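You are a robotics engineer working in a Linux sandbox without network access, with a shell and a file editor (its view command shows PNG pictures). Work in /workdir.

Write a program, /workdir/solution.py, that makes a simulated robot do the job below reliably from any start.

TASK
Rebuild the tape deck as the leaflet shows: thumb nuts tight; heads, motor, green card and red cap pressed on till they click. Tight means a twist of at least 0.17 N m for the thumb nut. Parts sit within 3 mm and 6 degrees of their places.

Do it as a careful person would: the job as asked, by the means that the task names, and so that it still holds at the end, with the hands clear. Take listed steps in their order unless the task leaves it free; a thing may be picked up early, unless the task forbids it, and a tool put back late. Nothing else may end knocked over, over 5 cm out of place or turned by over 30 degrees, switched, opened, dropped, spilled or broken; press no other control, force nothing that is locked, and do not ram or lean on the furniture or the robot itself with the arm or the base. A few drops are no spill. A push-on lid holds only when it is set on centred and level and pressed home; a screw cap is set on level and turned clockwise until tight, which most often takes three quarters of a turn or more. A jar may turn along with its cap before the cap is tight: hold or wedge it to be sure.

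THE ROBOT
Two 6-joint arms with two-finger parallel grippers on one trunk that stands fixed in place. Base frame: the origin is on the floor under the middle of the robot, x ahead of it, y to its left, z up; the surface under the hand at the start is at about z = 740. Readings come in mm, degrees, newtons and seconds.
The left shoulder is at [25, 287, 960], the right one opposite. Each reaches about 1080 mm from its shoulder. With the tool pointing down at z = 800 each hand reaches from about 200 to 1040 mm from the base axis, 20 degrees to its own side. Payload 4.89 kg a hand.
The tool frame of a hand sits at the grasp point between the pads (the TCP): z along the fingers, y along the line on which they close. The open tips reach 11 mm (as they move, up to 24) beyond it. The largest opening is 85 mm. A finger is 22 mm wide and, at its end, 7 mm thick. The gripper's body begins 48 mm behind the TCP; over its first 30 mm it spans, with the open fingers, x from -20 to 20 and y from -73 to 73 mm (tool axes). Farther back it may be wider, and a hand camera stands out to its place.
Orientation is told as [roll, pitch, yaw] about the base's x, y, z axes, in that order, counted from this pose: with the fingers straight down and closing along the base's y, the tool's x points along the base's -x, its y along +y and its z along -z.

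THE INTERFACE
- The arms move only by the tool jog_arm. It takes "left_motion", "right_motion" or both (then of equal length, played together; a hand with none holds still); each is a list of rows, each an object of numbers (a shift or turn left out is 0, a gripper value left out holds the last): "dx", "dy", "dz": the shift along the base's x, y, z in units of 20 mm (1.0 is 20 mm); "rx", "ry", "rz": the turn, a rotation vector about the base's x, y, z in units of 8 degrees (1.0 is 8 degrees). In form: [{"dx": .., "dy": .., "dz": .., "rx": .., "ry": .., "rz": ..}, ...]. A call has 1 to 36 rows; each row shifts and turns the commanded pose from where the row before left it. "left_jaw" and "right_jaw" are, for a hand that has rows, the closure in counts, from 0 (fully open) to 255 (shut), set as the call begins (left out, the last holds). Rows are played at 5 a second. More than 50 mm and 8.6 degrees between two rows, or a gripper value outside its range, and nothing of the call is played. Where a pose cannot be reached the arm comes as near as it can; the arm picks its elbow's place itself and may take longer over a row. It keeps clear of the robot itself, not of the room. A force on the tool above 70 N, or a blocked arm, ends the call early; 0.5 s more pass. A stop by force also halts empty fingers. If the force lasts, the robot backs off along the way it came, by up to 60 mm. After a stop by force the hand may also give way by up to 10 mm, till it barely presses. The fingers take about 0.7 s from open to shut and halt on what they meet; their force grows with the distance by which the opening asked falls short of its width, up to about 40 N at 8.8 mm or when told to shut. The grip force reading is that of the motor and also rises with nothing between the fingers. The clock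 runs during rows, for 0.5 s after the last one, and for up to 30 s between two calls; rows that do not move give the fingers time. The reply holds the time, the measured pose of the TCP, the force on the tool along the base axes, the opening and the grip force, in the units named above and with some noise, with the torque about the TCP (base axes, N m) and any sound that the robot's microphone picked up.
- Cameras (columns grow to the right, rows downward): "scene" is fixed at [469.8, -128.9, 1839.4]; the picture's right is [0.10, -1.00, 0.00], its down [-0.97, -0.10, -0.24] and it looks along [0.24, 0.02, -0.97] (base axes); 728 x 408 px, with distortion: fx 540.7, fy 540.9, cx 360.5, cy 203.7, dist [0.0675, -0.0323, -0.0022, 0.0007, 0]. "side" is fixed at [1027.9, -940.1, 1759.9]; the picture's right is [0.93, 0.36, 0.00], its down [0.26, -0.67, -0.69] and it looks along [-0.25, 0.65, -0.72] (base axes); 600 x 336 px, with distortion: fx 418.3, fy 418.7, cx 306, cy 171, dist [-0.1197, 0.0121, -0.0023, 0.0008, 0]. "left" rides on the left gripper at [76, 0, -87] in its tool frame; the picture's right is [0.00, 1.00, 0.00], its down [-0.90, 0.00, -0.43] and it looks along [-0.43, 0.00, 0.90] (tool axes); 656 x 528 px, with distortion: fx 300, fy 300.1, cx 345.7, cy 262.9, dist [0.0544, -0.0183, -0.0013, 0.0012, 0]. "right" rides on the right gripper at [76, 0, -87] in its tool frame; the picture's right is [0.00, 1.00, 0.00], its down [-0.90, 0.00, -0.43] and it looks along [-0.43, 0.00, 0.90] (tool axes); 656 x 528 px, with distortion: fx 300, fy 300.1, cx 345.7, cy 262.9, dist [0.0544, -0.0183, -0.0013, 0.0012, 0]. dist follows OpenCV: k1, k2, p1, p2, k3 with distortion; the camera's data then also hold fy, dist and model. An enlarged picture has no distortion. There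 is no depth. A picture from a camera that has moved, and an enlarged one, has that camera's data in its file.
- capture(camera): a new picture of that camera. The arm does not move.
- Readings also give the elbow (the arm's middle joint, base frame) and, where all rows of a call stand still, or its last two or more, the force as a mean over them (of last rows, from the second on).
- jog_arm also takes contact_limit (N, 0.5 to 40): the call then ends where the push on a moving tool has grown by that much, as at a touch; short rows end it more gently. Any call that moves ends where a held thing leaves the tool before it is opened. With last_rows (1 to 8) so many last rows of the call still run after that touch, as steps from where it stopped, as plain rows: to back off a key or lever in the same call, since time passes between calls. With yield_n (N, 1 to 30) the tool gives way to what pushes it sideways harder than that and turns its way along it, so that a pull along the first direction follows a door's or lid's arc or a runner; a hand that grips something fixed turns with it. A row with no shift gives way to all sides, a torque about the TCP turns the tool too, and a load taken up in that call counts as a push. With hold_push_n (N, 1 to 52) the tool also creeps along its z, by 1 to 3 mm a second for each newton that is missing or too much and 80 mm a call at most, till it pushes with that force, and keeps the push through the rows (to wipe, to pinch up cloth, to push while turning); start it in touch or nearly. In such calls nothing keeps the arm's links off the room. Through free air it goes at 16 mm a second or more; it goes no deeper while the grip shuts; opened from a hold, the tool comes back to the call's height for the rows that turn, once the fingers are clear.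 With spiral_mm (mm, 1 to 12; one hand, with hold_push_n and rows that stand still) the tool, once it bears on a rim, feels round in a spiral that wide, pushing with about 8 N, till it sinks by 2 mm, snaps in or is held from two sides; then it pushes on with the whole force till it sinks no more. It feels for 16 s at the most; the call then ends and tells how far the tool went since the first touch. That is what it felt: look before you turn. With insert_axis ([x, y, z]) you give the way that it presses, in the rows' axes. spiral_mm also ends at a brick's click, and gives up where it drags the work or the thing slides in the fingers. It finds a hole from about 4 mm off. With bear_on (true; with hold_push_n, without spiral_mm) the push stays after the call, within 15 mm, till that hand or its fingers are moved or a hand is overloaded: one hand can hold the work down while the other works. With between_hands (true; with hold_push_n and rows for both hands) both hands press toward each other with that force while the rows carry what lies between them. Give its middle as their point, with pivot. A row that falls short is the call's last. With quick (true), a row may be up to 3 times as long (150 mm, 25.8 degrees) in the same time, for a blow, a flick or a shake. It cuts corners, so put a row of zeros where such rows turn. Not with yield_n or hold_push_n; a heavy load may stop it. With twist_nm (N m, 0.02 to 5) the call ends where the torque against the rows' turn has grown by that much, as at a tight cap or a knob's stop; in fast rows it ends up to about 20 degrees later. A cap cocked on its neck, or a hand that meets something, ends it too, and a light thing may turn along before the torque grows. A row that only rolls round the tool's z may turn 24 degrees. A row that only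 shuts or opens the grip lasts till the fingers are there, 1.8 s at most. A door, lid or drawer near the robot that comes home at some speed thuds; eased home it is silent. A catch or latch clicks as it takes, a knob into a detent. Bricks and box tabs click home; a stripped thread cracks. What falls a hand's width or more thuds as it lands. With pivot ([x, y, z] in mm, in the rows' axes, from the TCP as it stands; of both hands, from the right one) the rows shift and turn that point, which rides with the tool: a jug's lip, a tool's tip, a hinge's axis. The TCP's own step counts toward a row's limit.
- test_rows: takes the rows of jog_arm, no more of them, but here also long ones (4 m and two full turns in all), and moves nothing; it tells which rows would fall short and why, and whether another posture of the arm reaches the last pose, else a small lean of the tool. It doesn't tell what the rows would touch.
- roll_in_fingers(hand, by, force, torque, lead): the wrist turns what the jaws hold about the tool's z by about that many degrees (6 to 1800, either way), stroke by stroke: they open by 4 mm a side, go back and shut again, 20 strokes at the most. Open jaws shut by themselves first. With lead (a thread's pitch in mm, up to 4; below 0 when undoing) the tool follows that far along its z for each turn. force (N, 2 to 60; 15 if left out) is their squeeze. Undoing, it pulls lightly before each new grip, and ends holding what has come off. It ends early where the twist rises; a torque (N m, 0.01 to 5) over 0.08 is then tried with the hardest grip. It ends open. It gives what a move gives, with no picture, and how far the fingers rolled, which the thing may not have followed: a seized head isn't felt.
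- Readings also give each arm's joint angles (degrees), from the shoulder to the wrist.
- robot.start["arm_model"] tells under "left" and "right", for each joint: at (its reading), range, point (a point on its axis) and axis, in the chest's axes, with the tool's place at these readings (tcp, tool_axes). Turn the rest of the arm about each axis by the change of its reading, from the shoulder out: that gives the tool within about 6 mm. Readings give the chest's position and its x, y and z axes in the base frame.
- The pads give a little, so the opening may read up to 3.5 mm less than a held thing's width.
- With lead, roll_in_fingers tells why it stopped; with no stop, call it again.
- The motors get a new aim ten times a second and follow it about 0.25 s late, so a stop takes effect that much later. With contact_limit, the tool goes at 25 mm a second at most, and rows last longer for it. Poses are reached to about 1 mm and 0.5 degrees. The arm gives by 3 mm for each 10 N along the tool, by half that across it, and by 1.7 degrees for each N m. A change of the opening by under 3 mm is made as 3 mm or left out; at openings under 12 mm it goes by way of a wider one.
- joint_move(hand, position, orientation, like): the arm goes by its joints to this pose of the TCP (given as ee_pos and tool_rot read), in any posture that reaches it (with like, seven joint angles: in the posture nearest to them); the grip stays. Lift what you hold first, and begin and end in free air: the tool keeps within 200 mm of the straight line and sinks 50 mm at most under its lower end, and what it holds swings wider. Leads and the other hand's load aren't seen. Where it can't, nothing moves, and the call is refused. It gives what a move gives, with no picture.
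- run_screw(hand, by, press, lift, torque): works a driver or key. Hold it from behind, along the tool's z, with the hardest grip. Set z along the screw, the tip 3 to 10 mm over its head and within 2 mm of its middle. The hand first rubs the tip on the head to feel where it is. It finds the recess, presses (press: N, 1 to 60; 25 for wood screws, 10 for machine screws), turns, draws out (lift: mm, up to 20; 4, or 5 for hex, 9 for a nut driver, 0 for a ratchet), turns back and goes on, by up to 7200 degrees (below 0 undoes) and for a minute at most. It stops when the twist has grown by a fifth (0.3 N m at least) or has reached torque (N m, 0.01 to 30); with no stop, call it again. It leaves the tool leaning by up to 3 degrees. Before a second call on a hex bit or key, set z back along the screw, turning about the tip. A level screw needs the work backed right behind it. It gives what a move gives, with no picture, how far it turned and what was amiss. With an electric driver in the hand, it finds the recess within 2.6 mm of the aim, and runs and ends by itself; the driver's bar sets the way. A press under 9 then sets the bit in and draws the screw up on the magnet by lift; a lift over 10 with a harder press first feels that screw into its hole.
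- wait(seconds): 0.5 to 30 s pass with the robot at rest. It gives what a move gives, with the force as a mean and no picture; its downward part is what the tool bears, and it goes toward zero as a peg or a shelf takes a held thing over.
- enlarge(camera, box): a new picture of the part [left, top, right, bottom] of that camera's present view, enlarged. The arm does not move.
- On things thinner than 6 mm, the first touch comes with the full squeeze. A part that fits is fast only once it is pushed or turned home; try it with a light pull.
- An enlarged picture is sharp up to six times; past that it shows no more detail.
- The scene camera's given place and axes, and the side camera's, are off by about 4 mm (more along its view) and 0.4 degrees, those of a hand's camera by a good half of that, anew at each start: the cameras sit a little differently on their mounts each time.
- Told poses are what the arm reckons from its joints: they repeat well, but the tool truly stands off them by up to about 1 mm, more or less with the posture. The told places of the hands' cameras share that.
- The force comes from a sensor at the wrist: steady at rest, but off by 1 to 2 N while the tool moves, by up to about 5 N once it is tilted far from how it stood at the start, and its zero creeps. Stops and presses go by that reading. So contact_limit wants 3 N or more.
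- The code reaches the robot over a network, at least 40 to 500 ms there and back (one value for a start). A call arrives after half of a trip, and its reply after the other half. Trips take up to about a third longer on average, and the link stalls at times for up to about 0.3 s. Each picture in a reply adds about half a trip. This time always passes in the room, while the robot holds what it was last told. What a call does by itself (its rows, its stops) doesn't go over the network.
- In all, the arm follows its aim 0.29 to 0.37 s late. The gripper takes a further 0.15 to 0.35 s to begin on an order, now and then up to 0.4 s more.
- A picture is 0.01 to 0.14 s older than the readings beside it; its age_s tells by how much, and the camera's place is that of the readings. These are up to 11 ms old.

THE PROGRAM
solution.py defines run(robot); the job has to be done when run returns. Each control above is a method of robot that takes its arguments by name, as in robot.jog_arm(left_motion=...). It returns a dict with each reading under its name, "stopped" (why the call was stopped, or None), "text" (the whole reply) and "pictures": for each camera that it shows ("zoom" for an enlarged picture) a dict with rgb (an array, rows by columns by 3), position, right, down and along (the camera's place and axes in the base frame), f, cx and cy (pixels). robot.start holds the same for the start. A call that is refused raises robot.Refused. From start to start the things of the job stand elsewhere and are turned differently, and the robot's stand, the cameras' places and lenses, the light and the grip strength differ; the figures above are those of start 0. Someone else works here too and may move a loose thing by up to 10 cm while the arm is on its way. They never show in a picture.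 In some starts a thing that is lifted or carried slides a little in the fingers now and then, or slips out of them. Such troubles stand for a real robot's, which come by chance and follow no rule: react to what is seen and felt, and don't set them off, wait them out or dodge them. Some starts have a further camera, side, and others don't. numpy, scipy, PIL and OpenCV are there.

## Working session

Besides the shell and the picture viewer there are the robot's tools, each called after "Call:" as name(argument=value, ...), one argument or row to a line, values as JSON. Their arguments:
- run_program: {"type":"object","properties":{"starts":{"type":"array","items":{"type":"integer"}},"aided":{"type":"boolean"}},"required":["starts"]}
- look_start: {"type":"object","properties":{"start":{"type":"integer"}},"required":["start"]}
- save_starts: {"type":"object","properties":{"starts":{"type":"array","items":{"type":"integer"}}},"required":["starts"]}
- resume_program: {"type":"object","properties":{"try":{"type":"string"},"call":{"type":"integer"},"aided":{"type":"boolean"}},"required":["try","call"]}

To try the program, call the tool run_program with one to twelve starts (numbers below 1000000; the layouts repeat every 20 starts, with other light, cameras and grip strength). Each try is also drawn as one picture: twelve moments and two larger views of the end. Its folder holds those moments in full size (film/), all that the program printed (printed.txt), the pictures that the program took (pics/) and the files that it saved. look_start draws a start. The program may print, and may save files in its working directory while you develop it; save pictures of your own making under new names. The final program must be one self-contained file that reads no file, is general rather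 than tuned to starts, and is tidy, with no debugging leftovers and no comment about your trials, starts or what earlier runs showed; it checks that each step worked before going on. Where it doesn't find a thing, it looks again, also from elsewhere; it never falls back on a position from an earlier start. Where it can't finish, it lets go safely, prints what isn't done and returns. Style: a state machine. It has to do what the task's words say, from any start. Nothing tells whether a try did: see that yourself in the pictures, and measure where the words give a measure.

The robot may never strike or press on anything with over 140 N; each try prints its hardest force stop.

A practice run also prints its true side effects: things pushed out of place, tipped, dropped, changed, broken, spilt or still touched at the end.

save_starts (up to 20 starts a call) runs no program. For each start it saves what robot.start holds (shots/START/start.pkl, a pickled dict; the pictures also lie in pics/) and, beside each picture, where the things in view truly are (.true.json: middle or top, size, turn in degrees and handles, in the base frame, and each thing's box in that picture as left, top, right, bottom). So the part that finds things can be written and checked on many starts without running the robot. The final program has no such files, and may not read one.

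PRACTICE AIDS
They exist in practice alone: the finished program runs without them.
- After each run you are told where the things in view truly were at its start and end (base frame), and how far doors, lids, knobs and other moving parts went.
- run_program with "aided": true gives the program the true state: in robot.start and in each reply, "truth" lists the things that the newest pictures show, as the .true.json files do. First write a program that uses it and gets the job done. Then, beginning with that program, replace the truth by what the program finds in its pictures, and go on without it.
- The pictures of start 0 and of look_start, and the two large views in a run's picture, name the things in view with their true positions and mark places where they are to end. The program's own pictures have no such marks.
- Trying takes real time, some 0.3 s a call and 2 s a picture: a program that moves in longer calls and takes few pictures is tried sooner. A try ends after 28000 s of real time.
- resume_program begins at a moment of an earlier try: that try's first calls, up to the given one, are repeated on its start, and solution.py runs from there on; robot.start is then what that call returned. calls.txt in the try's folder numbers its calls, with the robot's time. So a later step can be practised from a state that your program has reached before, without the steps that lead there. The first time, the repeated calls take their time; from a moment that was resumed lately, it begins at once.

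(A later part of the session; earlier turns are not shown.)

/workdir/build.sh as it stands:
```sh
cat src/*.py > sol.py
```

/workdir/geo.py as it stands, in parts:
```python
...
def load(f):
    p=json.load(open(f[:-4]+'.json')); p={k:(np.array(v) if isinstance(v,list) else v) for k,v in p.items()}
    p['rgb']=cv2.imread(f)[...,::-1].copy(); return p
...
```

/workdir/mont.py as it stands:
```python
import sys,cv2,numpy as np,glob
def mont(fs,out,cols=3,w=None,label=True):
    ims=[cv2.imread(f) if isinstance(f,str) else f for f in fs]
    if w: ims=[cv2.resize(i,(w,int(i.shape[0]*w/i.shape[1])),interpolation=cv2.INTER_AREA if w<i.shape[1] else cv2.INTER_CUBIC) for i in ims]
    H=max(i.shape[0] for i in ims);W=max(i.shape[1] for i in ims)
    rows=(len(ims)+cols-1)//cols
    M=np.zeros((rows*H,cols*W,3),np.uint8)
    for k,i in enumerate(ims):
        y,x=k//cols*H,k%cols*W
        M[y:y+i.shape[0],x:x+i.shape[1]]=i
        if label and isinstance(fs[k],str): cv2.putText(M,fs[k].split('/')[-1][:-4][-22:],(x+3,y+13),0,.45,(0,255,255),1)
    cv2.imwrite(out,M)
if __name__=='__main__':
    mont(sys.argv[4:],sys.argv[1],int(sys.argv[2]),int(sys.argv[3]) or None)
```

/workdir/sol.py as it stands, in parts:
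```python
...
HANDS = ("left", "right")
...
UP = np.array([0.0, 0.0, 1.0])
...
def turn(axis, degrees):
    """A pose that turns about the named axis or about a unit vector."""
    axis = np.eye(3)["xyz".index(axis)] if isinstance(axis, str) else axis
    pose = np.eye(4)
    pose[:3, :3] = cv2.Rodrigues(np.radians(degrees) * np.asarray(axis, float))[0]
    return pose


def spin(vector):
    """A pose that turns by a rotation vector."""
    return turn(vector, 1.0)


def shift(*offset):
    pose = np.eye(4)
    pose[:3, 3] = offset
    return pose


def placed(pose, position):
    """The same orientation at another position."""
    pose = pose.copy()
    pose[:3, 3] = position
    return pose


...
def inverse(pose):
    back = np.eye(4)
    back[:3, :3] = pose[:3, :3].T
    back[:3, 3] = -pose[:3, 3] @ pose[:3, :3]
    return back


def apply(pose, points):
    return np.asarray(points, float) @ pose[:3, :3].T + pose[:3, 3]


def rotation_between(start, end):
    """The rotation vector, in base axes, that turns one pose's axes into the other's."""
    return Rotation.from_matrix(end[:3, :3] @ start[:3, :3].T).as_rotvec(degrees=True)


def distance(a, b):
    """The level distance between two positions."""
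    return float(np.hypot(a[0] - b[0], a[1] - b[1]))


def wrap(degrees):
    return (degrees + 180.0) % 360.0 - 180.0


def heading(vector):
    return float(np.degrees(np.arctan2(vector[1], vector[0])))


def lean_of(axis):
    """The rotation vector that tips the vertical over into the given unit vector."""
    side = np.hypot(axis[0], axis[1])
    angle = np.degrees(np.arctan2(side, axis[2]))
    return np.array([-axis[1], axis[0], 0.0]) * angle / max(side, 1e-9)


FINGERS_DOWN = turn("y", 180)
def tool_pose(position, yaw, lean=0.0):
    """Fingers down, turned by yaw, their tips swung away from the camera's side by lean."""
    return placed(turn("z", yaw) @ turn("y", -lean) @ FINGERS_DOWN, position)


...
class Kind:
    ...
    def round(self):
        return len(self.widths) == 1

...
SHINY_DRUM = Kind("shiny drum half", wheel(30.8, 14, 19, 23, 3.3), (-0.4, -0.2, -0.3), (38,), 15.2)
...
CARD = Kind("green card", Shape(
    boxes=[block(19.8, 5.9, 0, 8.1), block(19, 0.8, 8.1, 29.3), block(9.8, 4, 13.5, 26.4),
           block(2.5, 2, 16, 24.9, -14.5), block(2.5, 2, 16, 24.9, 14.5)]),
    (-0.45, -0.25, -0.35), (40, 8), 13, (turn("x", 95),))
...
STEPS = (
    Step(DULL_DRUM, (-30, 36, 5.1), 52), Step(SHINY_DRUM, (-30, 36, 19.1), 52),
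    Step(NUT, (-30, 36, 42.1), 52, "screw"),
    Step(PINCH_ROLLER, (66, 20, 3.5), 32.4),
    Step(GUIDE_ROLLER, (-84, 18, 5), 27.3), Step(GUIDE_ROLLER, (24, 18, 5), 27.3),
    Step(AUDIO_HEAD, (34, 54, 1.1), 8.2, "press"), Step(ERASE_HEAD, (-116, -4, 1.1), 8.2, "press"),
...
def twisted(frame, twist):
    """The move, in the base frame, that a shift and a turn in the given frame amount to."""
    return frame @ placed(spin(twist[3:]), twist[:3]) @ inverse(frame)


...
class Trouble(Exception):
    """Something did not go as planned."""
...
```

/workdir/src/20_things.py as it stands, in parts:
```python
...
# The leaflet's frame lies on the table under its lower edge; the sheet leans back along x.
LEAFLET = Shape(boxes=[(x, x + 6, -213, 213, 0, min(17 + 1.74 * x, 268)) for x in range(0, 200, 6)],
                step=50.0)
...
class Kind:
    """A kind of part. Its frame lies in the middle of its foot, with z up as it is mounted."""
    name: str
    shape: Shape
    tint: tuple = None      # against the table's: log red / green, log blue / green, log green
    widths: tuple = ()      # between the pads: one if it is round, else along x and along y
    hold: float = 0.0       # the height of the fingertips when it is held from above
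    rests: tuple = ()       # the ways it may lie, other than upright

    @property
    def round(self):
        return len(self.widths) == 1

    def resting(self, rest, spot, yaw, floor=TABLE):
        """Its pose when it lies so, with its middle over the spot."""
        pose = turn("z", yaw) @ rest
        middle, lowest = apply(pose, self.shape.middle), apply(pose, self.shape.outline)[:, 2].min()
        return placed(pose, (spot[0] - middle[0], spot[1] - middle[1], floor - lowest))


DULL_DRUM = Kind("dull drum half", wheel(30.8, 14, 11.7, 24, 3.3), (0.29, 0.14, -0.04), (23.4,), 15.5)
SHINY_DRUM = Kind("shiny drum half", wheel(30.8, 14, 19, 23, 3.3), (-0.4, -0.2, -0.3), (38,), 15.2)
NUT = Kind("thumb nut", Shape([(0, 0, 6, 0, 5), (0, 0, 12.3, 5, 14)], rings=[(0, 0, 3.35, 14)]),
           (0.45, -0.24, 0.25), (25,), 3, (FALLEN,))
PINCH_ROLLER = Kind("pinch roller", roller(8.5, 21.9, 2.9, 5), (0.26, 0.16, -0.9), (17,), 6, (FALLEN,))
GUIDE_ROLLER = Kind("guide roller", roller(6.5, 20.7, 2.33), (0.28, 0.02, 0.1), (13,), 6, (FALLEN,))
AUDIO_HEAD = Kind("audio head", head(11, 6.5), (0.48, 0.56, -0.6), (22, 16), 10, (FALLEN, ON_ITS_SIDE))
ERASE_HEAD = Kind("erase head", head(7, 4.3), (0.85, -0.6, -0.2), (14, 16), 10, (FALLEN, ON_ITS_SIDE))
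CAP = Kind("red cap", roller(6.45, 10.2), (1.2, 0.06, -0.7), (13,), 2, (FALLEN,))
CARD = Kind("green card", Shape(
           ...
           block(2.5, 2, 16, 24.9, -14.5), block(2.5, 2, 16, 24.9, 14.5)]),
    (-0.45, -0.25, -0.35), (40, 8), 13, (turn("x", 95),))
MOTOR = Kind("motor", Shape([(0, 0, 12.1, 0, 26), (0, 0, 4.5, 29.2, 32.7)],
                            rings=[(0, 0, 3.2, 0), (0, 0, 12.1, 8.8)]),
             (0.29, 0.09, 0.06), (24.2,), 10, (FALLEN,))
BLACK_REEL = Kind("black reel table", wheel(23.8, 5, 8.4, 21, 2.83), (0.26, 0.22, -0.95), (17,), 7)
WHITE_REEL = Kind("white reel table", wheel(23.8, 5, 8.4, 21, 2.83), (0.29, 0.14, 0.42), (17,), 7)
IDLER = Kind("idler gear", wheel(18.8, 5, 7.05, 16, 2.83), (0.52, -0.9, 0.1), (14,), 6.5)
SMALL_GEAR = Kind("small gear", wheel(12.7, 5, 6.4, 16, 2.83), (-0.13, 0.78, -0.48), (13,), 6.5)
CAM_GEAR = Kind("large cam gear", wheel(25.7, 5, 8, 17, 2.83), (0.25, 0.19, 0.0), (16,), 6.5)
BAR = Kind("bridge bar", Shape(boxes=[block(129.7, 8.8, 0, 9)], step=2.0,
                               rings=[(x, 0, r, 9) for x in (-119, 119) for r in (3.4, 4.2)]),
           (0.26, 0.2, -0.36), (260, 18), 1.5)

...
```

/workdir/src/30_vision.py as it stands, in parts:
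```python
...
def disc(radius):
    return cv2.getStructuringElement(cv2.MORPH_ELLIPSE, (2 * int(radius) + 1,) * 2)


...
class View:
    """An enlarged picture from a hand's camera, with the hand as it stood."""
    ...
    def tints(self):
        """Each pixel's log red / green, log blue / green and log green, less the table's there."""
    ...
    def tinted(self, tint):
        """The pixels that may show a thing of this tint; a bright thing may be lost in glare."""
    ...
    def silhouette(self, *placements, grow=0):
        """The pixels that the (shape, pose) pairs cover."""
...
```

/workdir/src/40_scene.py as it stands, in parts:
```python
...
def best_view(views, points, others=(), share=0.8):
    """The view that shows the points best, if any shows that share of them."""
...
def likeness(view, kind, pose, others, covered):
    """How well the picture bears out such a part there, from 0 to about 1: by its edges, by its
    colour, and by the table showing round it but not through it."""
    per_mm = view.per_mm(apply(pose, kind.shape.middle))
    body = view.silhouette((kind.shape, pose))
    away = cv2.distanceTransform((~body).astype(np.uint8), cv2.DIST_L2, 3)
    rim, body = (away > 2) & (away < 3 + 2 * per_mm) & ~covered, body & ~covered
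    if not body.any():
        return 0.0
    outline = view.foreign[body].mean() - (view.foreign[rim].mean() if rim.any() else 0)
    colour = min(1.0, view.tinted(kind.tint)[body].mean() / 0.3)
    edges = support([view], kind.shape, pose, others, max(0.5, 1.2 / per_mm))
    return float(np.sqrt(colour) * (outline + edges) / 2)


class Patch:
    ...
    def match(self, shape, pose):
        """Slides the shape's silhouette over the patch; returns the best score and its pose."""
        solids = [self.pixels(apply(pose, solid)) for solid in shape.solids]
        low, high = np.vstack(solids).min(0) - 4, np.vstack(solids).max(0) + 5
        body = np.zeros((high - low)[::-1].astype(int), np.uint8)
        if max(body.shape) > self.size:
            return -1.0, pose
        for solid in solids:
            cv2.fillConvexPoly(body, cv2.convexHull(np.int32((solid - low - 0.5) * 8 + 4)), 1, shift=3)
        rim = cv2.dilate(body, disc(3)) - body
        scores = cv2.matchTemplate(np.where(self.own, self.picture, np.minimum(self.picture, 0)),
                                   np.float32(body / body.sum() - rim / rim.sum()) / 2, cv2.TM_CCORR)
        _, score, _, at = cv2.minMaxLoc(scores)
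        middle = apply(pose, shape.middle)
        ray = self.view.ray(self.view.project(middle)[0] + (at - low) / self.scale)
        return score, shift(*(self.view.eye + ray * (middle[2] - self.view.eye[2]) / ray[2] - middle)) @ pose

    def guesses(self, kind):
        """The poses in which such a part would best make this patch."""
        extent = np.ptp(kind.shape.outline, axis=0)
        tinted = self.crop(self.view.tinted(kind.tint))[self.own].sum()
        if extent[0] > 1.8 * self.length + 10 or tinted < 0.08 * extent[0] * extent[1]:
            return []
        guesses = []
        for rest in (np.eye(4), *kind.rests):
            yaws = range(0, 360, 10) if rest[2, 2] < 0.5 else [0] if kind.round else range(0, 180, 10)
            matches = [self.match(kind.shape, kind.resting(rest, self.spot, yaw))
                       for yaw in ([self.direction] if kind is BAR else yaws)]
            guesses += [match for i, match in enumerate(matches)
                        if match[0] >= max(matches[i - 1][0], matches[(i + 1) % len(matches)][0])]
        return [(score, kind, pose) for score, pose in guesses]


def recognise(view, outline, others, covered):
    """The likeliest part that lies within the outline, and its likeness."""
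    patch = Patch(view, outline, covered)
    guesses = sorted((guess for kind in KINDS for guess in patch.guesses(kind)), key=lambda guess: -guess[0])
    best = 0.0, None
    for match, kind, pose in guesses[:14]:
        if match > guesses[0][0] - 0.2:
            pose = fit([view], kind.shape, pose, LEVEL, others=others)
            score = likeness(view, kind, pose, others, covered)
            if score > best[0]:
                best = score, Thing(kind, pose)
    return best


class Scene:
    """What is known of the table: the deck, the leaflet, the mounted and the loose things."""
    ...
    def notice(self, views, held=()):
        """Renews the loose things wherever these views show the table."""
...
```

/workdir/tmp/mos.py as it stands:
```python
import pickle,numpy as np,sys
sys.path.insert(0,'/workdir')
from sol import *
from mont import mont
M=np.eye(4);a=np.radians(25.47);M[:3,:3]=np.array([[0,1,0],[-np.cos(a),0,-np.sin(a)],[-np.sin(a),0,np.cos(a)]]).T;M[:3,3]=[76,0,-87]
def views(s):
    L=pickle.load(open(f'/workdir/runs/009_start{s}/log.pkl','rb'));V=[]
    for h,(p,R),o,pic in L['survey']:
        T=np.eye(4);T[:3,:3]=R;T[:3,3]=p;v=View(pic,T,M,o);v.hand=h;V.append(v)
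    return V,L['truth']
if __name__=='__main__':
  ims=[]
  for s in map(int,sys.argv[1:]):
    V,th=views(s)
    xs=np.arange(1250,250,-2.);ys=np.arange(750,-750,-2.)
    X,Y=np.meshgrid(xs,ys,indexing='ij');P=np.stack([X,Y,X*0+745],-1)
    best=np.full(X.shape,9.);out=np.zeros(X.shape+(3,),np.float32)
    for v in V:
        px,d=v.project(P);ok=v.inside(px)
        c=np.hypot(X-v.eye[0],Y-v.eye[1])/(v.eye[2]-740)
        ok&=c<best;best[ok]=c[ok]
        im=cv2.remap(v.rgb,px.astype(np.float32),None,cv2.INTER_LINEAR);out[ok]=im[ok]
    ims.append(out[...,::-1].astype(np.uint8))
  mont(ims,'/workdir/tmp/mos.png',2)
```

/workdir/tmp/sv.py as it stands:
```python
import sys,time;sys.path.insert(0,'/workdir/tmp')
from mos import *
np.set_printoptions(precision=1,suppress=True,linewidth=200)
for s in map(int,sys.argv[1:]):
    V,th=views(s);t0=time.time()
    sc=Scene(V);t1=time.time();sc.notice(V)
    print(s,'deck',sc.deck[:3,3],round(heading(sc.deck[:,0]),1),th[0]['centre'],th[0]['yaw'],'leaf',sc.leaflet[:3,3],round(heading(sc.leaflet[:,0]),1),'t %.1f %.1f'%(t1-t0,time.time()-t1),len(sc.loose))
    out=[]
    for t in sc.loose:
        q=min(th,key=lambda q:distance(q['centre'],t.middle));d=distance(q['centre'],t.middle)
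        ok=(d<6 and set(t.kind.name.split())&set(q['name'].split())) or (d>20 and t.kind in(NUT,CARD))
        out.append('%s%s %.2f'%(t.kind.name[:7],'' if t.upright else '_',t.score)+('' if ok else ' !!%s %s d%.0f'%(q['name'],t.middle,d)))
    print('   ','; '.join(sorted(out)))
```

View /workdir/tmp/m.png

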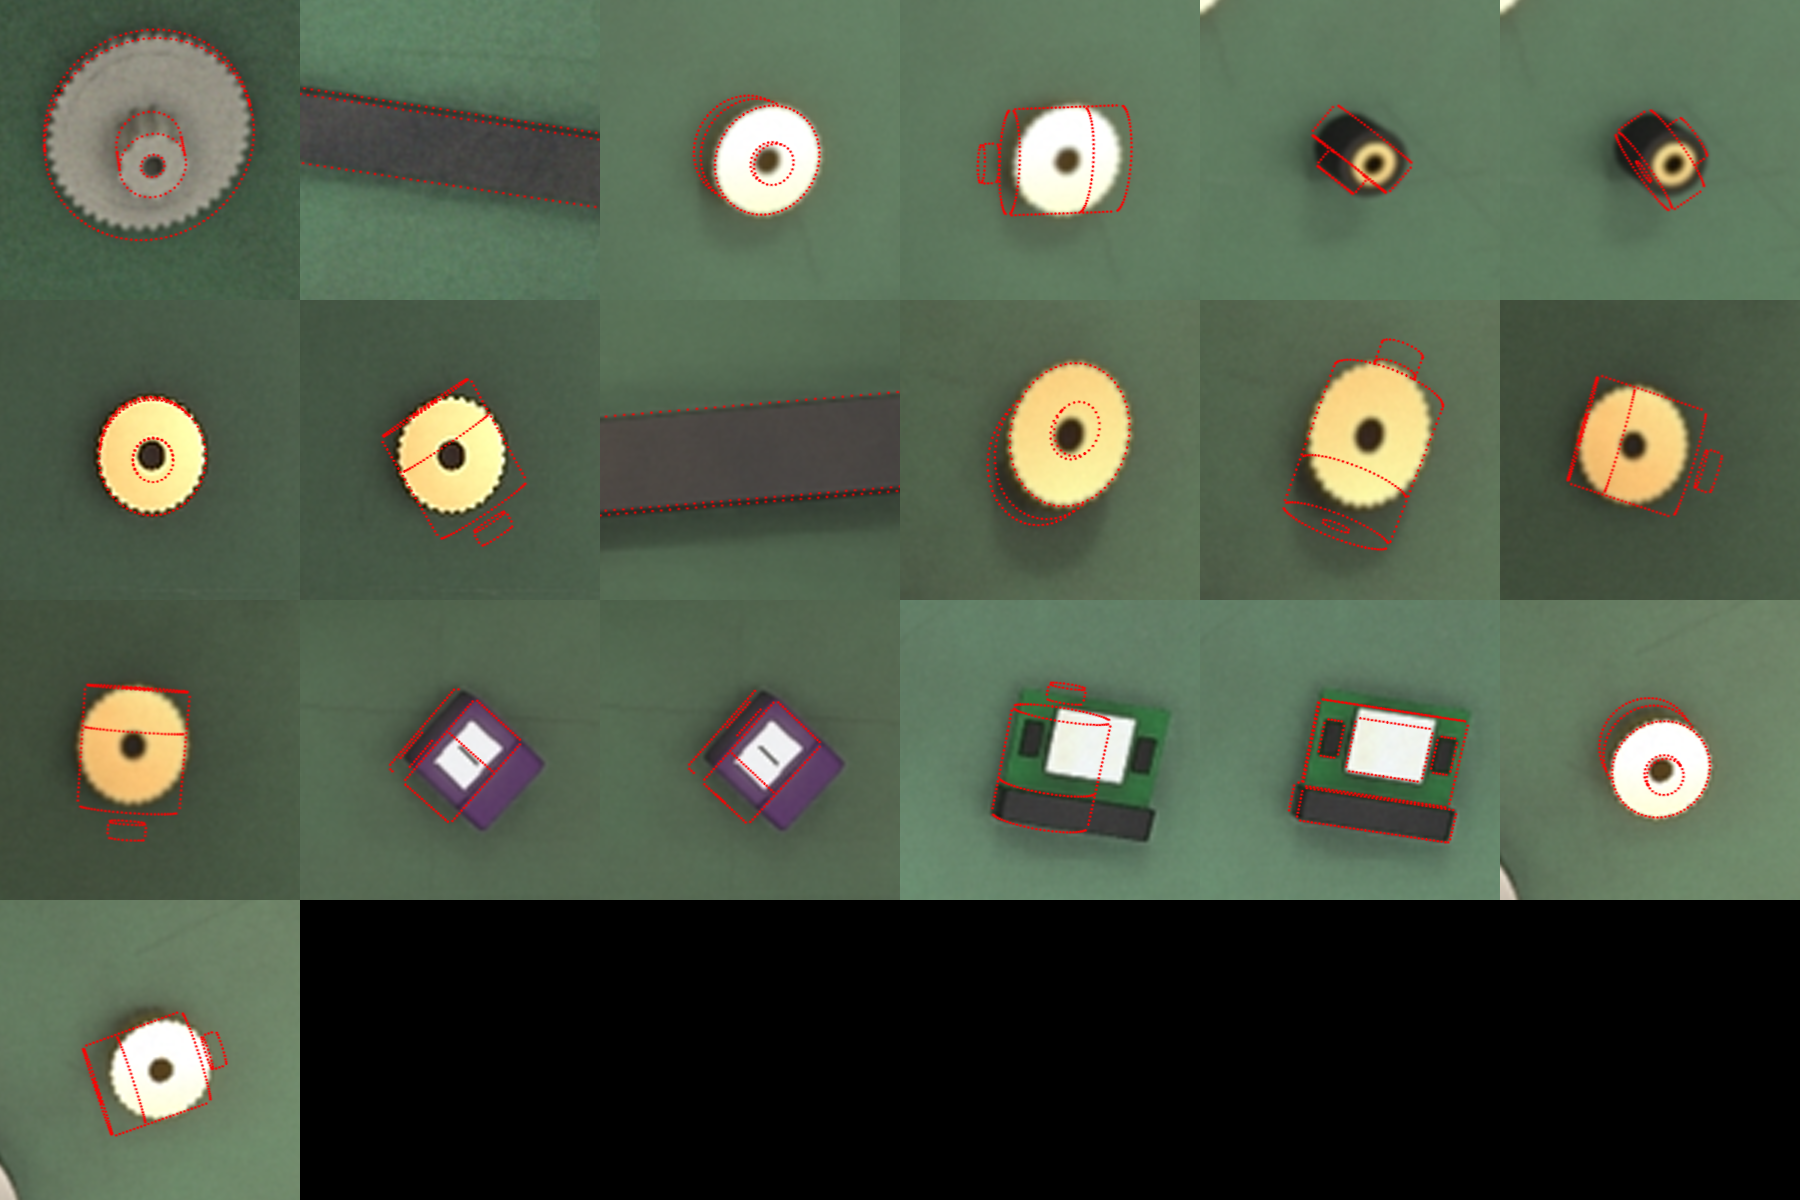

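```bash
cd /workdir && python3 - <<'E'
s=open('src/40_scene.py').read()
s=s.replace("low, high = np.vstack(solids).min(0) - 4, np.vstack(solids).max(0) + 5","low, high = np.vstack(solids).min(0) - 6, np.vstack(solids).max(0) + 7")
s=s.replace("rim = cv2.dilate(body, disc(3)) - body","rim = cv2.dilate(body, disc(5)) - cv2.dilate(body, disc(2))")
s=s.replace('''            guesses += [match for i, match in enumerate(matches)
                        if match[0] >= max(matches[i - 1][0], matches[(i + 1) % len(matches)][0])]
        return [(score, kind, pose) for score, pose in guesses]
''','''            peaks = [(score, kind, pose) for i, (score, pose) in enumerate(matches)
                     if score >= max(matches[(i + near) % len(matches)][0] for near in range(-3, 4))]
            guesses += sorted(peaks, key=lambda peak: -peak[0])[:4]
        return guesses
''')
s=s.replace('''    for match, kind, pose in guesses[:14]:
        if match > guesses[0][0] - 0.2:''','''    for match, kind, pose in guesses:
        if match > guesses[0][0] - 0.25:''')
open('src/40_scene.py','w').write(s)
E
sh build.sh; cat > tmp/sv4.py <<'E'
import sys,time;sys.path.insert(0,'/workdir/tmp')
from mos import *
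np.set_printoptions(precision=2,suppress=True,linewidth=200)
from collections import defaultdict
S=defaultdict(list)
for s in range(20,30):
    V,th=views(s);sc=Scene(V);sc.notice(V)
    for t in sc.loose:
        v=best_view(V,apply(t.pose,t.kind.shape.outline),(),0.5)
        if not v or t.kind.name=='unknown':continue
        b=v.silhouette((t.kind.shape,t.pose));T=v.tints[b]
        S[t.kind.name].append([*np.median(T[T[:,0]<-.15] if t.kind in(CARD,SHINY_DRUM) else T,0),v.tinted(t.kind.tint)[b].mean()])
for k,v in S.items(): v=np.array(v);print(k.ljust(18),len(v),np.median(v,0),v.min(0),v.max(0))
E
python3 tmp/sv4.py;  python3 tmp/sv.py 20 21 22 23 24 25 26 27 28 29
```

```text
black reel table   10 [ 0.26  0.22 -0.84  0.94] [ 0.24  0.2  -1.07  0.77] [ 0.28  0.23 -0.73  0.97]
guide roller       20 [0.27 0.03 0.2  0.88] [ 0.2  -0.01 -0.1   0.72] [0.3  0.08 0.33 0.93]
white reel table   9 [0.29 0.14 0.47 0.96] [0.27 0.14 0.4  0.94] [0.3  0.16 0.52 0.99]
dull drum half     10 [ 0.29  0.14 -0.05  0.73] [ 0.28  0.08 -0.17  0.56] [0.31 0.15 0.09 0.81]
shiny drum half    10 [-0.41 -0.25 -0.17  0.3 ] [-0.5  -0.3  -0.25  0.28] [-0.33 -0.22 -0.08  0.32]
thumb nut          31 [ 0.43 -0.25  0.38  0.85] [ 0.21 -0.31 -0.4   0.31] [0.49 0.22 0.88 0.96]
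green card         10 [-0.31 -0.24 -0.28  0.15] [-0.36 -0.27 -0.33  0.12] [-0.28 -0.2  -0.25  0.2 ]
audio head         10 [ 0.46  0.56 -0.51  0.55] [ 0.34  0.4  -0.56  0.38] [ 0.52  0.62 -0.31  0.65]
small gear         10 [-0.11  0.78 -0.49  0.93] [-0.19  0.74 -0.56  0.86] [-0.08  0.81 -0.45  0.95]
red cap            10 [ 1.15  0.07 -0.68  0.67] [ 1.06  0.01 -0.77  0.63] [ 1.2   0.09 -0.63  0.74]
large cam gear     11 [0.25 0.19 0.   0.97] [ 0.24  0.13 -0.05  0.24] [0.28 0.21 0.46 0.99]
motor              10 [ 0.27  0.06 -0.12  0.68] [ 0.26  0.05 -0.19  0.56] [ 0.31  0.07 -0.    0.85]
pinch roller       9 [ 0.24  0.06 -0.6   0.39] [ 0.19  0.04 -0.66  0.19] [ 0.28  0.14 -0.43  0.56]
erase head         10 [ 0.85 -0.59 -0.16  0.75] [ 0.84 -0.7  -0.21  0.55] [ 0.88 -0.52 -0.11  0.85]
idler gear         10 [ 0.51 -0.88  0.12  0.88] [ 0.5  -0.94 -0.09  0.64] [ 0.54 -0.63  0.15  0.93]
bridge bar         10 [ 0.26  0.19 -0.43  0.88] [ 0.25  0.18 -0.54  0.66] [ 0.27  0.2  -0.29  0.92]
20 deck [755.2 -60.5 764. ] 178.9 [757.0, -58.0, 779.0] 179.0 leaf [922.  -10.5 740. ] 2.1 t 1.3 1.7 21
    audio h_ 0.87; black r 0.82; bridge  0.88 !!bridge bar [550.9 -38.9 744.5] d8; dull dr 0.97; erase h_ 0.89; green c_ 0.59; guide r 0.94; guide r 0.99; idler g 0.83; large c 0.89; motor_ 0.80; pinch r 0.92; red cap 0.95; shiny d 0.90; small g 0.73; thumb n 0.88; thumb n 0.88; thumb n 0.89; unknown 0.00 !!guide roller [882.   34.5 752.5] d98; unknown 0.37 !!reel table [1179.   226.5  752.5] d222; white r 0.83
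21 deck [807.8 -73.8 764. ] -88.1 [809.0, -75.0, 779.0] -88.0 leaf [ 992.  -185.3  740. ] 3.1 t 1.2 1.7 19
    audio h_ 0.88; black r 0.85; bridge  0.93; dull dr 0.89; erase h_ 0.90; green c_ 0.64; guide r 0.87; guide r 0.90; idler g 0.79; large c 0.89; motor_ 0.79; pinch r 0.96; red cap 0.86; shiny d 0.94; small g 0.70; thumb n 0.90; thumb n 0.90; thumb n 0.97; white r 0.87
22 deck [707.3 -44.6 764. ] -91.4 [710.0, -42.0, 779.0] -91.0 leaf [874. -66. 740.] 0.0 t 1.2 1.6 20
    audio h_ 0.61; black r 0.69; bridge  0.90; dull dr 0.95; erase h_ 0.97; green c_ 0.54; guide r 0.89; guide r 0.91; idler g 0.69; large c 0.88; motor_ 0.76; pinch r 0.94; red cap 0.98; shiny d 0.93; small g 0.66; thumb n 0.89; thumb n 0.90; thumb n 0.93; unknown 0.30 !!dull drum half [1129.   222.   752.5] d240; white r 0.74
23 deck [796.5  87.  764. ] -90.0 [800.0, 86.0, 779.0] -90.0 leaf [993.8 126.6 740. ] -2.8 t 1.2 1.8 19
    audio h_ 0.96; black r 0.68 !!reel table [699.9 444.1 750.5] d7; bridge  0.86; dull dr 0.96; erase h_ 0.90; green c_ 0.58; guide r 0.91; guide r 0.94; idler g 0.82; large c 0.80 !!large cam gear [647.3 183.2 748.5] d6; motor_ 0.79; red cap 0.92; shiny d 0.75; small g 0.75; thumb n 0.82; thumb n 0.84; thumb n 0.97; thumb n_ 0.61 !!pinch roller [ 799.  -179.1  752.3] d2; white r 0.71
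24 deck [724.6 -43.7 764. ] -85.9 [725.0, -44.0, 779.0] -86.0 leaf [933.6 -61.9 740. ] -2.2 t 1.2 1.7 19
    audio h_ 0.92; black r 0.90; bridge  0.77; dull dr 0.89; erase h_ 0.77; green c_ 0.57; guide r 0.92; guide r 0.93; idler g 0.93; large c 0.92; motor_ 0.72; pinch r 0.95; red cap 0.98; shiny d 0.90; small g 0.71; thumb n 0.88; thumb n 0.90; thumb n 0.91; white r 0.86
25 deck [ 711.8 -125.5  764. ] 106.6 [711.0, -125.0, 779.0] 107.0 leaf [906.6 -77.4 740. ] -8.5 t 1.2 1.8 20
    audio h_ 0.91; black r 0.77; bridge  0.94; dull dr 0.94; erase h_ 0.93; green c_ 0.56; guide r 0.94; guide r 0.95; idler g 0.79; large c 0.87; motor_ 0.86; pinch r 0.97; red cap 0.98; shiny d 0.93; small g 0.79; thumb n 0.89; thumb n 0.91; thumb n 0.91; unknown 0.37 !!small gear [1133.5  168.5  752.5] d289; white r 0.81
26 deck [692.  -16.6 764. ] -89.2 [690.0, -16.0, 779.0] -90.0 leaf [883.5   5.9 740. ] -0.2 t 1.2 1.8 19
    audio h_ 0.87; black r 0.65; bridge  0.91; dull dr 0.96; erase h_ 0.91; green c_ 0.50; guide r 0.88; guide r 0.97; idler g 0.75; large c 0.88; motor_ 0.89; pinch r 0.77; red cap 0.96; shiny d 0.88; small g 0.77; thumb n 0.69; thumb n 0.81; thumb n 0.91; white r 0.79
27 deck [710.6  21.3 764. ] -0.6 [712.0, 22.0, 779.0] -1.0 leaf [912.  -71.7 740. ] 0.3 t 1.2 1.8 19
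    audio h_ 0.89; black r 0.74; bridge  0.92; dull dr 0.95; erase h_ 0.82; green c_ 0.56; guide r 0.93; guide r 0.93; idler g 0.81; large c 0.86; motor_ 0.83; pinch r 0.90; red cap 0.97; shiny d 0.94; small g 0.69; thumb n 0.71; thumb n 0.83; thumb n 0.89; white r 0.71
28 deck [687.4  75.8 764. ] -87.1 [688.0, 76.0, 779.0] -87.0 leaf [883.3  82.6 740. ] 1.5 t 1.2 1.7 19
    audio h_ 0.79; black r 0.73; bridge  0.93; dull dr 0.95; erase h_ 0.90; green c_ 0.56; guide r 0.88; guide r 0.94; idler g 0.79; large c 0.70 !!reel table [ 631.3 -298.8  748.5] d6; large c 0.99; motor_ 0.67; pinch r 0.96; red cap 0.93; shiny d 0.93; small g 0.70; thumb n 0.78; thumb n 0.88; thumb n 0.89
29 deck [ 732.7 -113.1  764. ] -88.0 [736.0, -113.0, 779.0] -88.0 leaf [ 922.  -127.2  740. ] 1.5 t 1.2 2.0 22
    audio h_ 0.83; black r 0.78; bridge  0.93; dull dr 0.93 !!dull drum half [931.  297.1 752. ] d6; erase h_ 0.81; green c_ 0.52; guide r 0.91; guide r 0.92; idler g 0.71; large c 0.93; motor_ 0.90; pinch r 0.66; red cap 0.93; shiny d 0.93; small g 0.85; thumb n 0.88; thumb n 0.94; thumb n 0.95; unknown 0.00 !!audio head [ 706.5 -254.   752.5] d81; unknown 0.14 !!small gear [1175.5   75.   752.5] d308; unknown 0.16 !!dull drum half [1175.   180.   752.5] d264; white r 0.77
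```

```bash
cd /workdir && python3 - <<'E'
s=open('src/20_things.py').read()
rep={"(0.29, 0.14, -0.04)":"(0.29, 0.14, -0.05, 0.55)","(-0.4, -0.2, -0.3)":"(-0.41, -0.25, -0.17, 0.25)","(0.45, -0.24, 0.25)":"(0.45, -0.25, 0.3, 0.6)",
"(0.26, 0.16, -0.9)":"(0.24, 0.12, -0.85, 0.3)","(0.28, 0.02, 0.1)":"(0.27, 0.03, 0.2, 0.5)","(0.48, 0.56, -0.6)":"(0.48, 0.56, -0.55, 0.4)","(0.85, -0.6, -0.2)":"(0.85, -0.6, -0.2, 0.5)",
"(1.2, 0.06, -0.7)":"(1.2, 0.06, -0.7, 0.5)","(-0.45, -0.25, -0.35)":"(-0.36, -0.24, -0.28, 0.13)","(0.29, 0.09, 0.06)":"(0.28, 0.08, 0.06, 0.5)","(0.26, 0.22, -0.95)":"(0.26, 0.22, -0.88, 0.7)",
"(0.29, 0.14, 0.42)":"(0.29, 0.14, 0.47, 0.7)","(0.52, -0.9, 0.1)":"(0.52, -0.9, 0.1, 0.6)","(-0.13, 0.78, -0.48)":"(-0.12, 0.78, -0.49, 0.6)","(0.25, 0.19, 0.0)":"(0.25, 0.19, 0.0, 0.7)","(0.26, 0.2, -0.36)":"(0.26, 0.2, -0.42, 0.5)"}
for a,b in rep.items():
    assert a in s,a; s=s.replace(a,b)
s=s.replace("    tint: tuple = None      # against the table's: log red / green, log blue / green, log green\n","    colour: tuple = ()      # its tint against the table (see View.tints), and the share of it so tinted\n")
s=s.replace("for x in range(0, 200, 6)]","for x in range(0, 144, 6)]\n                + [(144, 300, -213, 213, 0, 268)]").replace("min(17 + 1.74 * x, 268)","17 + 1.74 * x")
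open('src/20_things.py','w').write(s)
s=open('src/40_scene.py').read()
s=s.replace("view.tinted(kind.tint)[body].mean() / 0.3","view.tinted(kind.colour[:3])[body].mean() / kind.colour[3]")
s=s.replace("self.view.tinted(kind.tint))","self.view.tinted(kind.colour[:3]))").replace("tinted < 0.08 * extent[0] * extent[1]","tinted < 0.2 * kind.colour[3] * extent[0] * extent[1]")
open('src/40_scene.py','w').write(s)
E
sh build.sh; python3 tmp/sv.py 20 21 22 23 24 25 26 27 28 29 | grep -v deck\ \\[ | tr ';' '\n' | grep -E '!!| 0\.[0-6]'
```

```text
 bridge  0.88 !!bridge bar [550.9 -38.9 744.5] d8
 unknown 0.34 !!guide roller [882.   34.5 752.5] d98
    audio h_ 0.61
 black r 0.69
 idler g 0.69
 small g 0.66
 unknown 0.30 !!dull drum half [1129.   222.   752.5] d240
 black r 0.68 !!reel table [699.9 444.1 750.5] d7
 large c 0.80 !!large cam gear [647.3 183.2 748.5] d6
 pinch r 0.61
 unknown 0.37 !!small gear [1133.5  169.   752.5] d289
 black r 0.65
 thumb n 0.69
 small g 0.69
 motor_ 0.67
 white r 0.63
 dull dr 0.93 !!dull drum half [931.  297.1 752. ] d6
 unknown 0.00 !!audio head [ 706.5 -254.   752.5] d81
 unknown 0.16 !!dull drum half [1175.   180.   752.5] d264
```

```bash
cd /workdir && cat > src/50_arm.py <<'E'

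# ---------------------------------------------------------------- the arms

JAW_OPENINGS = (0, 8.8, 18.4, 31.3, 45.2, 58.5, 72.4, 85.3)
JAW_COUNTS = (255, 230, 200, 160, 120, 80, 40, 0)
OPEN = 85.0
LONGEST_STRETCH = 815.0


class Link:
    """The robot, and what it has read last."""

    def __init__(self, robot):
        self.robot = robot
        self.readings = dict(robot.start)

    def call(self, control, **arguments):
        try:
            reply = getattr(self.robot, control)(**arguments)
        except self.robot.Refused as refusal:
            raise Trouble(f"{control} was refused: {refusal}") from None
        self.readings.update(reply)
        return reply


@dataclass
class Posture:
    """The arm's elbow and wrist joints, how far it is stretched and how far its hand is twisted."""
    joints: np.ndarray
    stretch: float
    azimuth: float
    twist: float


class Arm:
    def __init__(self, link, name):
        self.link, self.name = link, name
        self.side = 1 if name == "left" else -1
        self.base = np.array([60.0, 420.0 * self.side, 960.0])
        self.lens = link.readings["pictures"][name]
        camera = shift(*self.lens["position"])
        camera[:3, :3] = np.array([self.lens[axis] for axis in ("right", "down", "along")]).T
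        camera[:3, :3] = Rotation.from_matrix(camera[:3, :3]).as_matrix()
        self.mount = inverse(self.pose) @ camera
        self.parking = tool_pose((420, 650 * self.side, 1080), 0)

    def reading(self, name):
        return self.link.readings[f"{self.name}_{name}"]

    @property
    def pose(self):
        pose = shift(*self.reading("ee_pos"))
        pose[:3, :3] = Rotation.from_euler("xyz", self.reading("tool_rot"), degrees=True).as_matrix()
        return pose @ FINGERS_DOWN

    @property
    def opening(self):
        return self.reading("opening")

    def posture(self, pose):
        """How the arm stands when the tool has this pose, if it can."""
        along = pose[:3, 2]
        wrist = pose[:3, 3] - 242 * along
        away = distance(wrist, self.base)
        if away < 250:
            return None
        azimuth = np.radians(heading(wrist - self.base)) + self.side * np.arcsin(134 / away)
        ahead, aside = turn("z", np.degrees(azimuth))[:3, :2].T
        outward = np.cross(along, aside)
        outward /= np.linalg.norm(outward)
        inner = wrist - 100 * outward + 127 * self.side * aside
        out, up = (inner - self.base) @ ahead, inner[2] - self.base[2]
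        stretch = float(np.hypot(out, up))
        twist = np.degrees(np.arctan2(np.cross(outward, pose[:3, 0]) @ along, -outward @ pose[:3, 0]))
        if not 200 < stretch < LONGEST_STRETCH or abs(twist) > 170 or abs(along @ aside) > 0.9:
            return None
        rise = np.arctan2(up, out) + np.arccos((stretch ** 2 + 425 ** 2 - 392 ** 2) / (850 * stretch))
        elbow = self.base + 425 * (np.cos(rise) * ahead + np.sin(rise) * UP)
        joints = np.array([elbow, inner, wrist - 100 * outward, wrist + 15 * outward])
        return Posture(joints, stretch, float(np.degrees(azimuth)), float(twist))

    def _attitude(self, pose):
        """The tool's lean, and its yaw as counted without passing the wrist's stop."""
        lean = lean_of(-pose[:3, 2])
        facing = heading(pose[:3, 3] - 242 * pose[:3, 2] - self.base) + 12 * self.side
        return lean, facing + wrap(heading(-(spin(-lean) @ pose)[:3, 0]) - facing)

    def line(self, start, goal, pace=40.0):
        """The poses of the rows that lead straight from one pose to another."""
        (lean, yaw), (last_lean, last_yaw) = self._attitude(start), self._attitude(goal)
        run, tip = goal[:3, 3] - start[:3, 3], last_lean - lean
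        count = int(max(np.linalg.norm(run) / pace, (np.linalg.norm(tip) + abs(last_yaw - yaw)) / 8)) + 1
        return [placed(spin(lean + share * tip) @ turn("z", yaw + share * (last_yaw - yaw)) @ FINGERS_DOWN,
                       start[:3, 3] + share * run) for share in np.arange(1, count + 1) / count]

    def jog(self, rows, **options):
        return self.link.call("jog_arm", **{f"{self.name}_motion": rows}, **options)

    def play(self, poses, **options):
        """Goes through the poses and comes to rest; returns why it was stopped, if it was."""
        rows = []
        for start, end in zip([self.pose, *poses], poses):
            step = *(end[:3, 3] - start[:3, 3]) / 20, *rotation_between(start, end) / 8
            rows.append(dict(zip(("dx", "dy", "dz", "rx", "ry", "rz"), map(float, step))))
        rows.append({})
        for first in range(0, len(rows), 36):
            stopped = self.jog(rows[first:first + 36], **options)["stopped"]
            if stopped:
                return stopped
        return None

    def move(self, goal, pace=40.0, **options):
        """A straight move on which nothing is expected to be met."""
        stopped = self.play(self.line(self.pose, goal, pace), **options)
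        if stopped:
            raise Trouble(f"the {self.name} arm was stopped: {stopped}")

    def settle(self, goal, tolerance=0.2):
        """Corrects what the joints have left of the way to the goal."""
        for _ in range(5):
            if (distance(self.pose[:3, 3], goal[:3, 3]) < tolerance
                    and np.linalg.norm(rotation_between(self.pose, goal)) < 1.5 * tolerance):
                return
            self.move(goal)

    def jaws(self, opening):
        """The option of a move that sets the fingers to this opening."""
        return {f"{self.name}_jaw": int(round(np.interp(opening, JAW_OPENINGS, JAW_COUNTS)))}

    def set_fingers(self, opening):
        self.jog([{}, {}], **self.jaws(opening))

    def enlarge(self, box):
        picture = self.link.call("enlarge", camera=self.name, box=[int(side) for side in box])
        return View(picture["pictures"]["zoom"], self.pose, self.mount, self.opening)

    def look_at(self, points):
        """An enlarged view that holds the points, as far as the camera sees them."""
        local = apply(inverse(self.pose @ self.mount), points)
        flat = local[:, :2] / np.maximum(local[:, 2:], 20)
        size = np.array(self.lens["rgb"].shape[1::-1])
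        bulge = 1 + self.lens["dist"][0] * np.minimum((flat ** 2).sum(1, keepdims=True), 1)
        pixels = np.clip(flat * bulge * self.lens["f"] + (self.lens["cx"], self.lens["cy"]), 0, size)
        half = size / 2 * np.clip((np.ptp(pixels, axis=0) / size).max(), 1 / 6, 0.95)
        middle = np.clip((pixels.min(0) + pixels.max(0)) / 2, half, size - half)
        return self.enlarge([*(middle - half), *(middle + half)])
E
sh build.sh; cat > tmp/reach.py <<'E'
import sys,pickle,json,glob;sys.path.insert(0,'/workdir')
from sol import *
class R: pass
def arms(s):
    r=R();r.start=pickle.load(open(f'/workdir/shots/{s}/start.pkl','rb'));l=Link(r);return [Arm(l,h) for h in HANDS]
def truth(s):
    out={}
    for f in glob.glob(f'/workdir/shots/{s}/pics/*.true.json'):
        J=json.load(open(f));J=J['things'] if isinstance(J,dict) else J
        for t in J: out[(t['name'],tuple(t['centre']))]=t
    return list(out.values())
if __name__=='__main__':
  import sol;sol.LONGEST_STRETCH=816.9
  for s in range(20):
    A=arms(s);th=truth(s);c=[t for t in th if t['name']=='deck chassis'][0]
    D=placed(turn('z',c['yaw']),(*c['centre'][:2],764))
    def L(p): return min(np.hypot(np.sqrt(distance(p,a.base)**2-134**2)-100,p[2]+242-960) for a in A)
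    worst=max((L(apply(D,(*st.place[:2],st.place[2]+st.kind.hold+23))),L(apply(D,(*st.place[:2],max(70,st.pin_top+16)+st.kind.hold+23))),st.kind.name) for st in STEPS)
    far=[(t['name'][:8],t['tilt'],int(L([*t['centre'][:2],870]))) for t in th if L([*t['centre'][:2],870])>805]
    print(s,len(th),'place %.0f hover %.0f %s'%worst,far)
  a=A[0];print(a.posture(a.pose),a.reading('joint angles'),a.reading('elbow'));a=A[1];print(a.posture(a.pose),a.reading('joint angles'),a.reading('elbow'))
E
python3 tmp/reach.py
```

```text
0 16 place 785 hover 795 erase head [('reel tab', 0, 818)]
1 16 place 806 hover 810 thumb nut [('dull dru', 0, 961), ('reel tab', 0, 859)]
2 16 place 720 hover 726 bridge bar []
3 16 place 807 hover 811 thumb nut [('shiny dr', 0, 827), ('guide ro', 0, 831), ('audio he', 90, 845)]
4 16 place 736 hover 741 bridge bar [('dull dru', 0, 872), ('reel tab', 0, 819)]
5 16 place 683 hover 694 large cam gear []
6 16 place 715 hover 721 bridge bar []
7 16 place 757 hover 767 small gear []
8 16 place 710 hover 714 thumb nut []
9 16 place 757 hover 762 thumb nut []
10 16 place 749 hover 754 bridge bar []
11 16 place 800 hover 806 bridge bar [('shiny dr', 0, 843), ('large ca', 0, 859)]
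12 16 place 675 hover 680 thumb nut []
13 16 place 732 hover 737 bridge bar []
14 16 place 809 hover 813 thumb nut [('reel tab', 0, 859), ('reel tab', 0, 909), ('roller c', 0, 842)]
15 16 place 804 hover 808 thumb nut [('pinch ro', 0, 819)]
16 16 place 671 hover 676 thumb nut []
17 16 place 748 hover 754 bridge bar [('reel tab', 0, 848)]
18 16 place 688 hover 693 thumb nut []
19 16 place 660 hover 665 thumb nut []
Posture(joints=array([[ -16.42723153,  418.02455658, 1378.06695146],
       [ 372.45186681,  421.07372308, 1328.3       ],
       [ 375.73338761,  294.11612535, 1328.3       ],
       [ 490.69499186,  297.0875812 , 1328.3       ]]), stretch=482.93189162875444, azimuth=1.4806159080373937, twist=-1.4806159080373935) [-1.5, -10.3, 0.0, 107.6, 97.2, 90.0, -1.5] [-16.0, 411.0, 1377.9]
Posture(joints=array([[ 156.67369028, -405.03720511, 1373.58833685],
       [ 539.50197774, -338.70111527, 1321.1       ],
       [ 520.07668542, -213.19550576, 1321.1       ],
       [ 633.72349719, -195.60567414, 1321.1       ]]), stretch=605.7027862827838, azimuth=8.798215507056526, twist=-8.798215507056524) [8.8, 13.3, 0.0, 84.4, 97.7, 90.0, 8.8] [155.9, -397.9, 1374.2]
```

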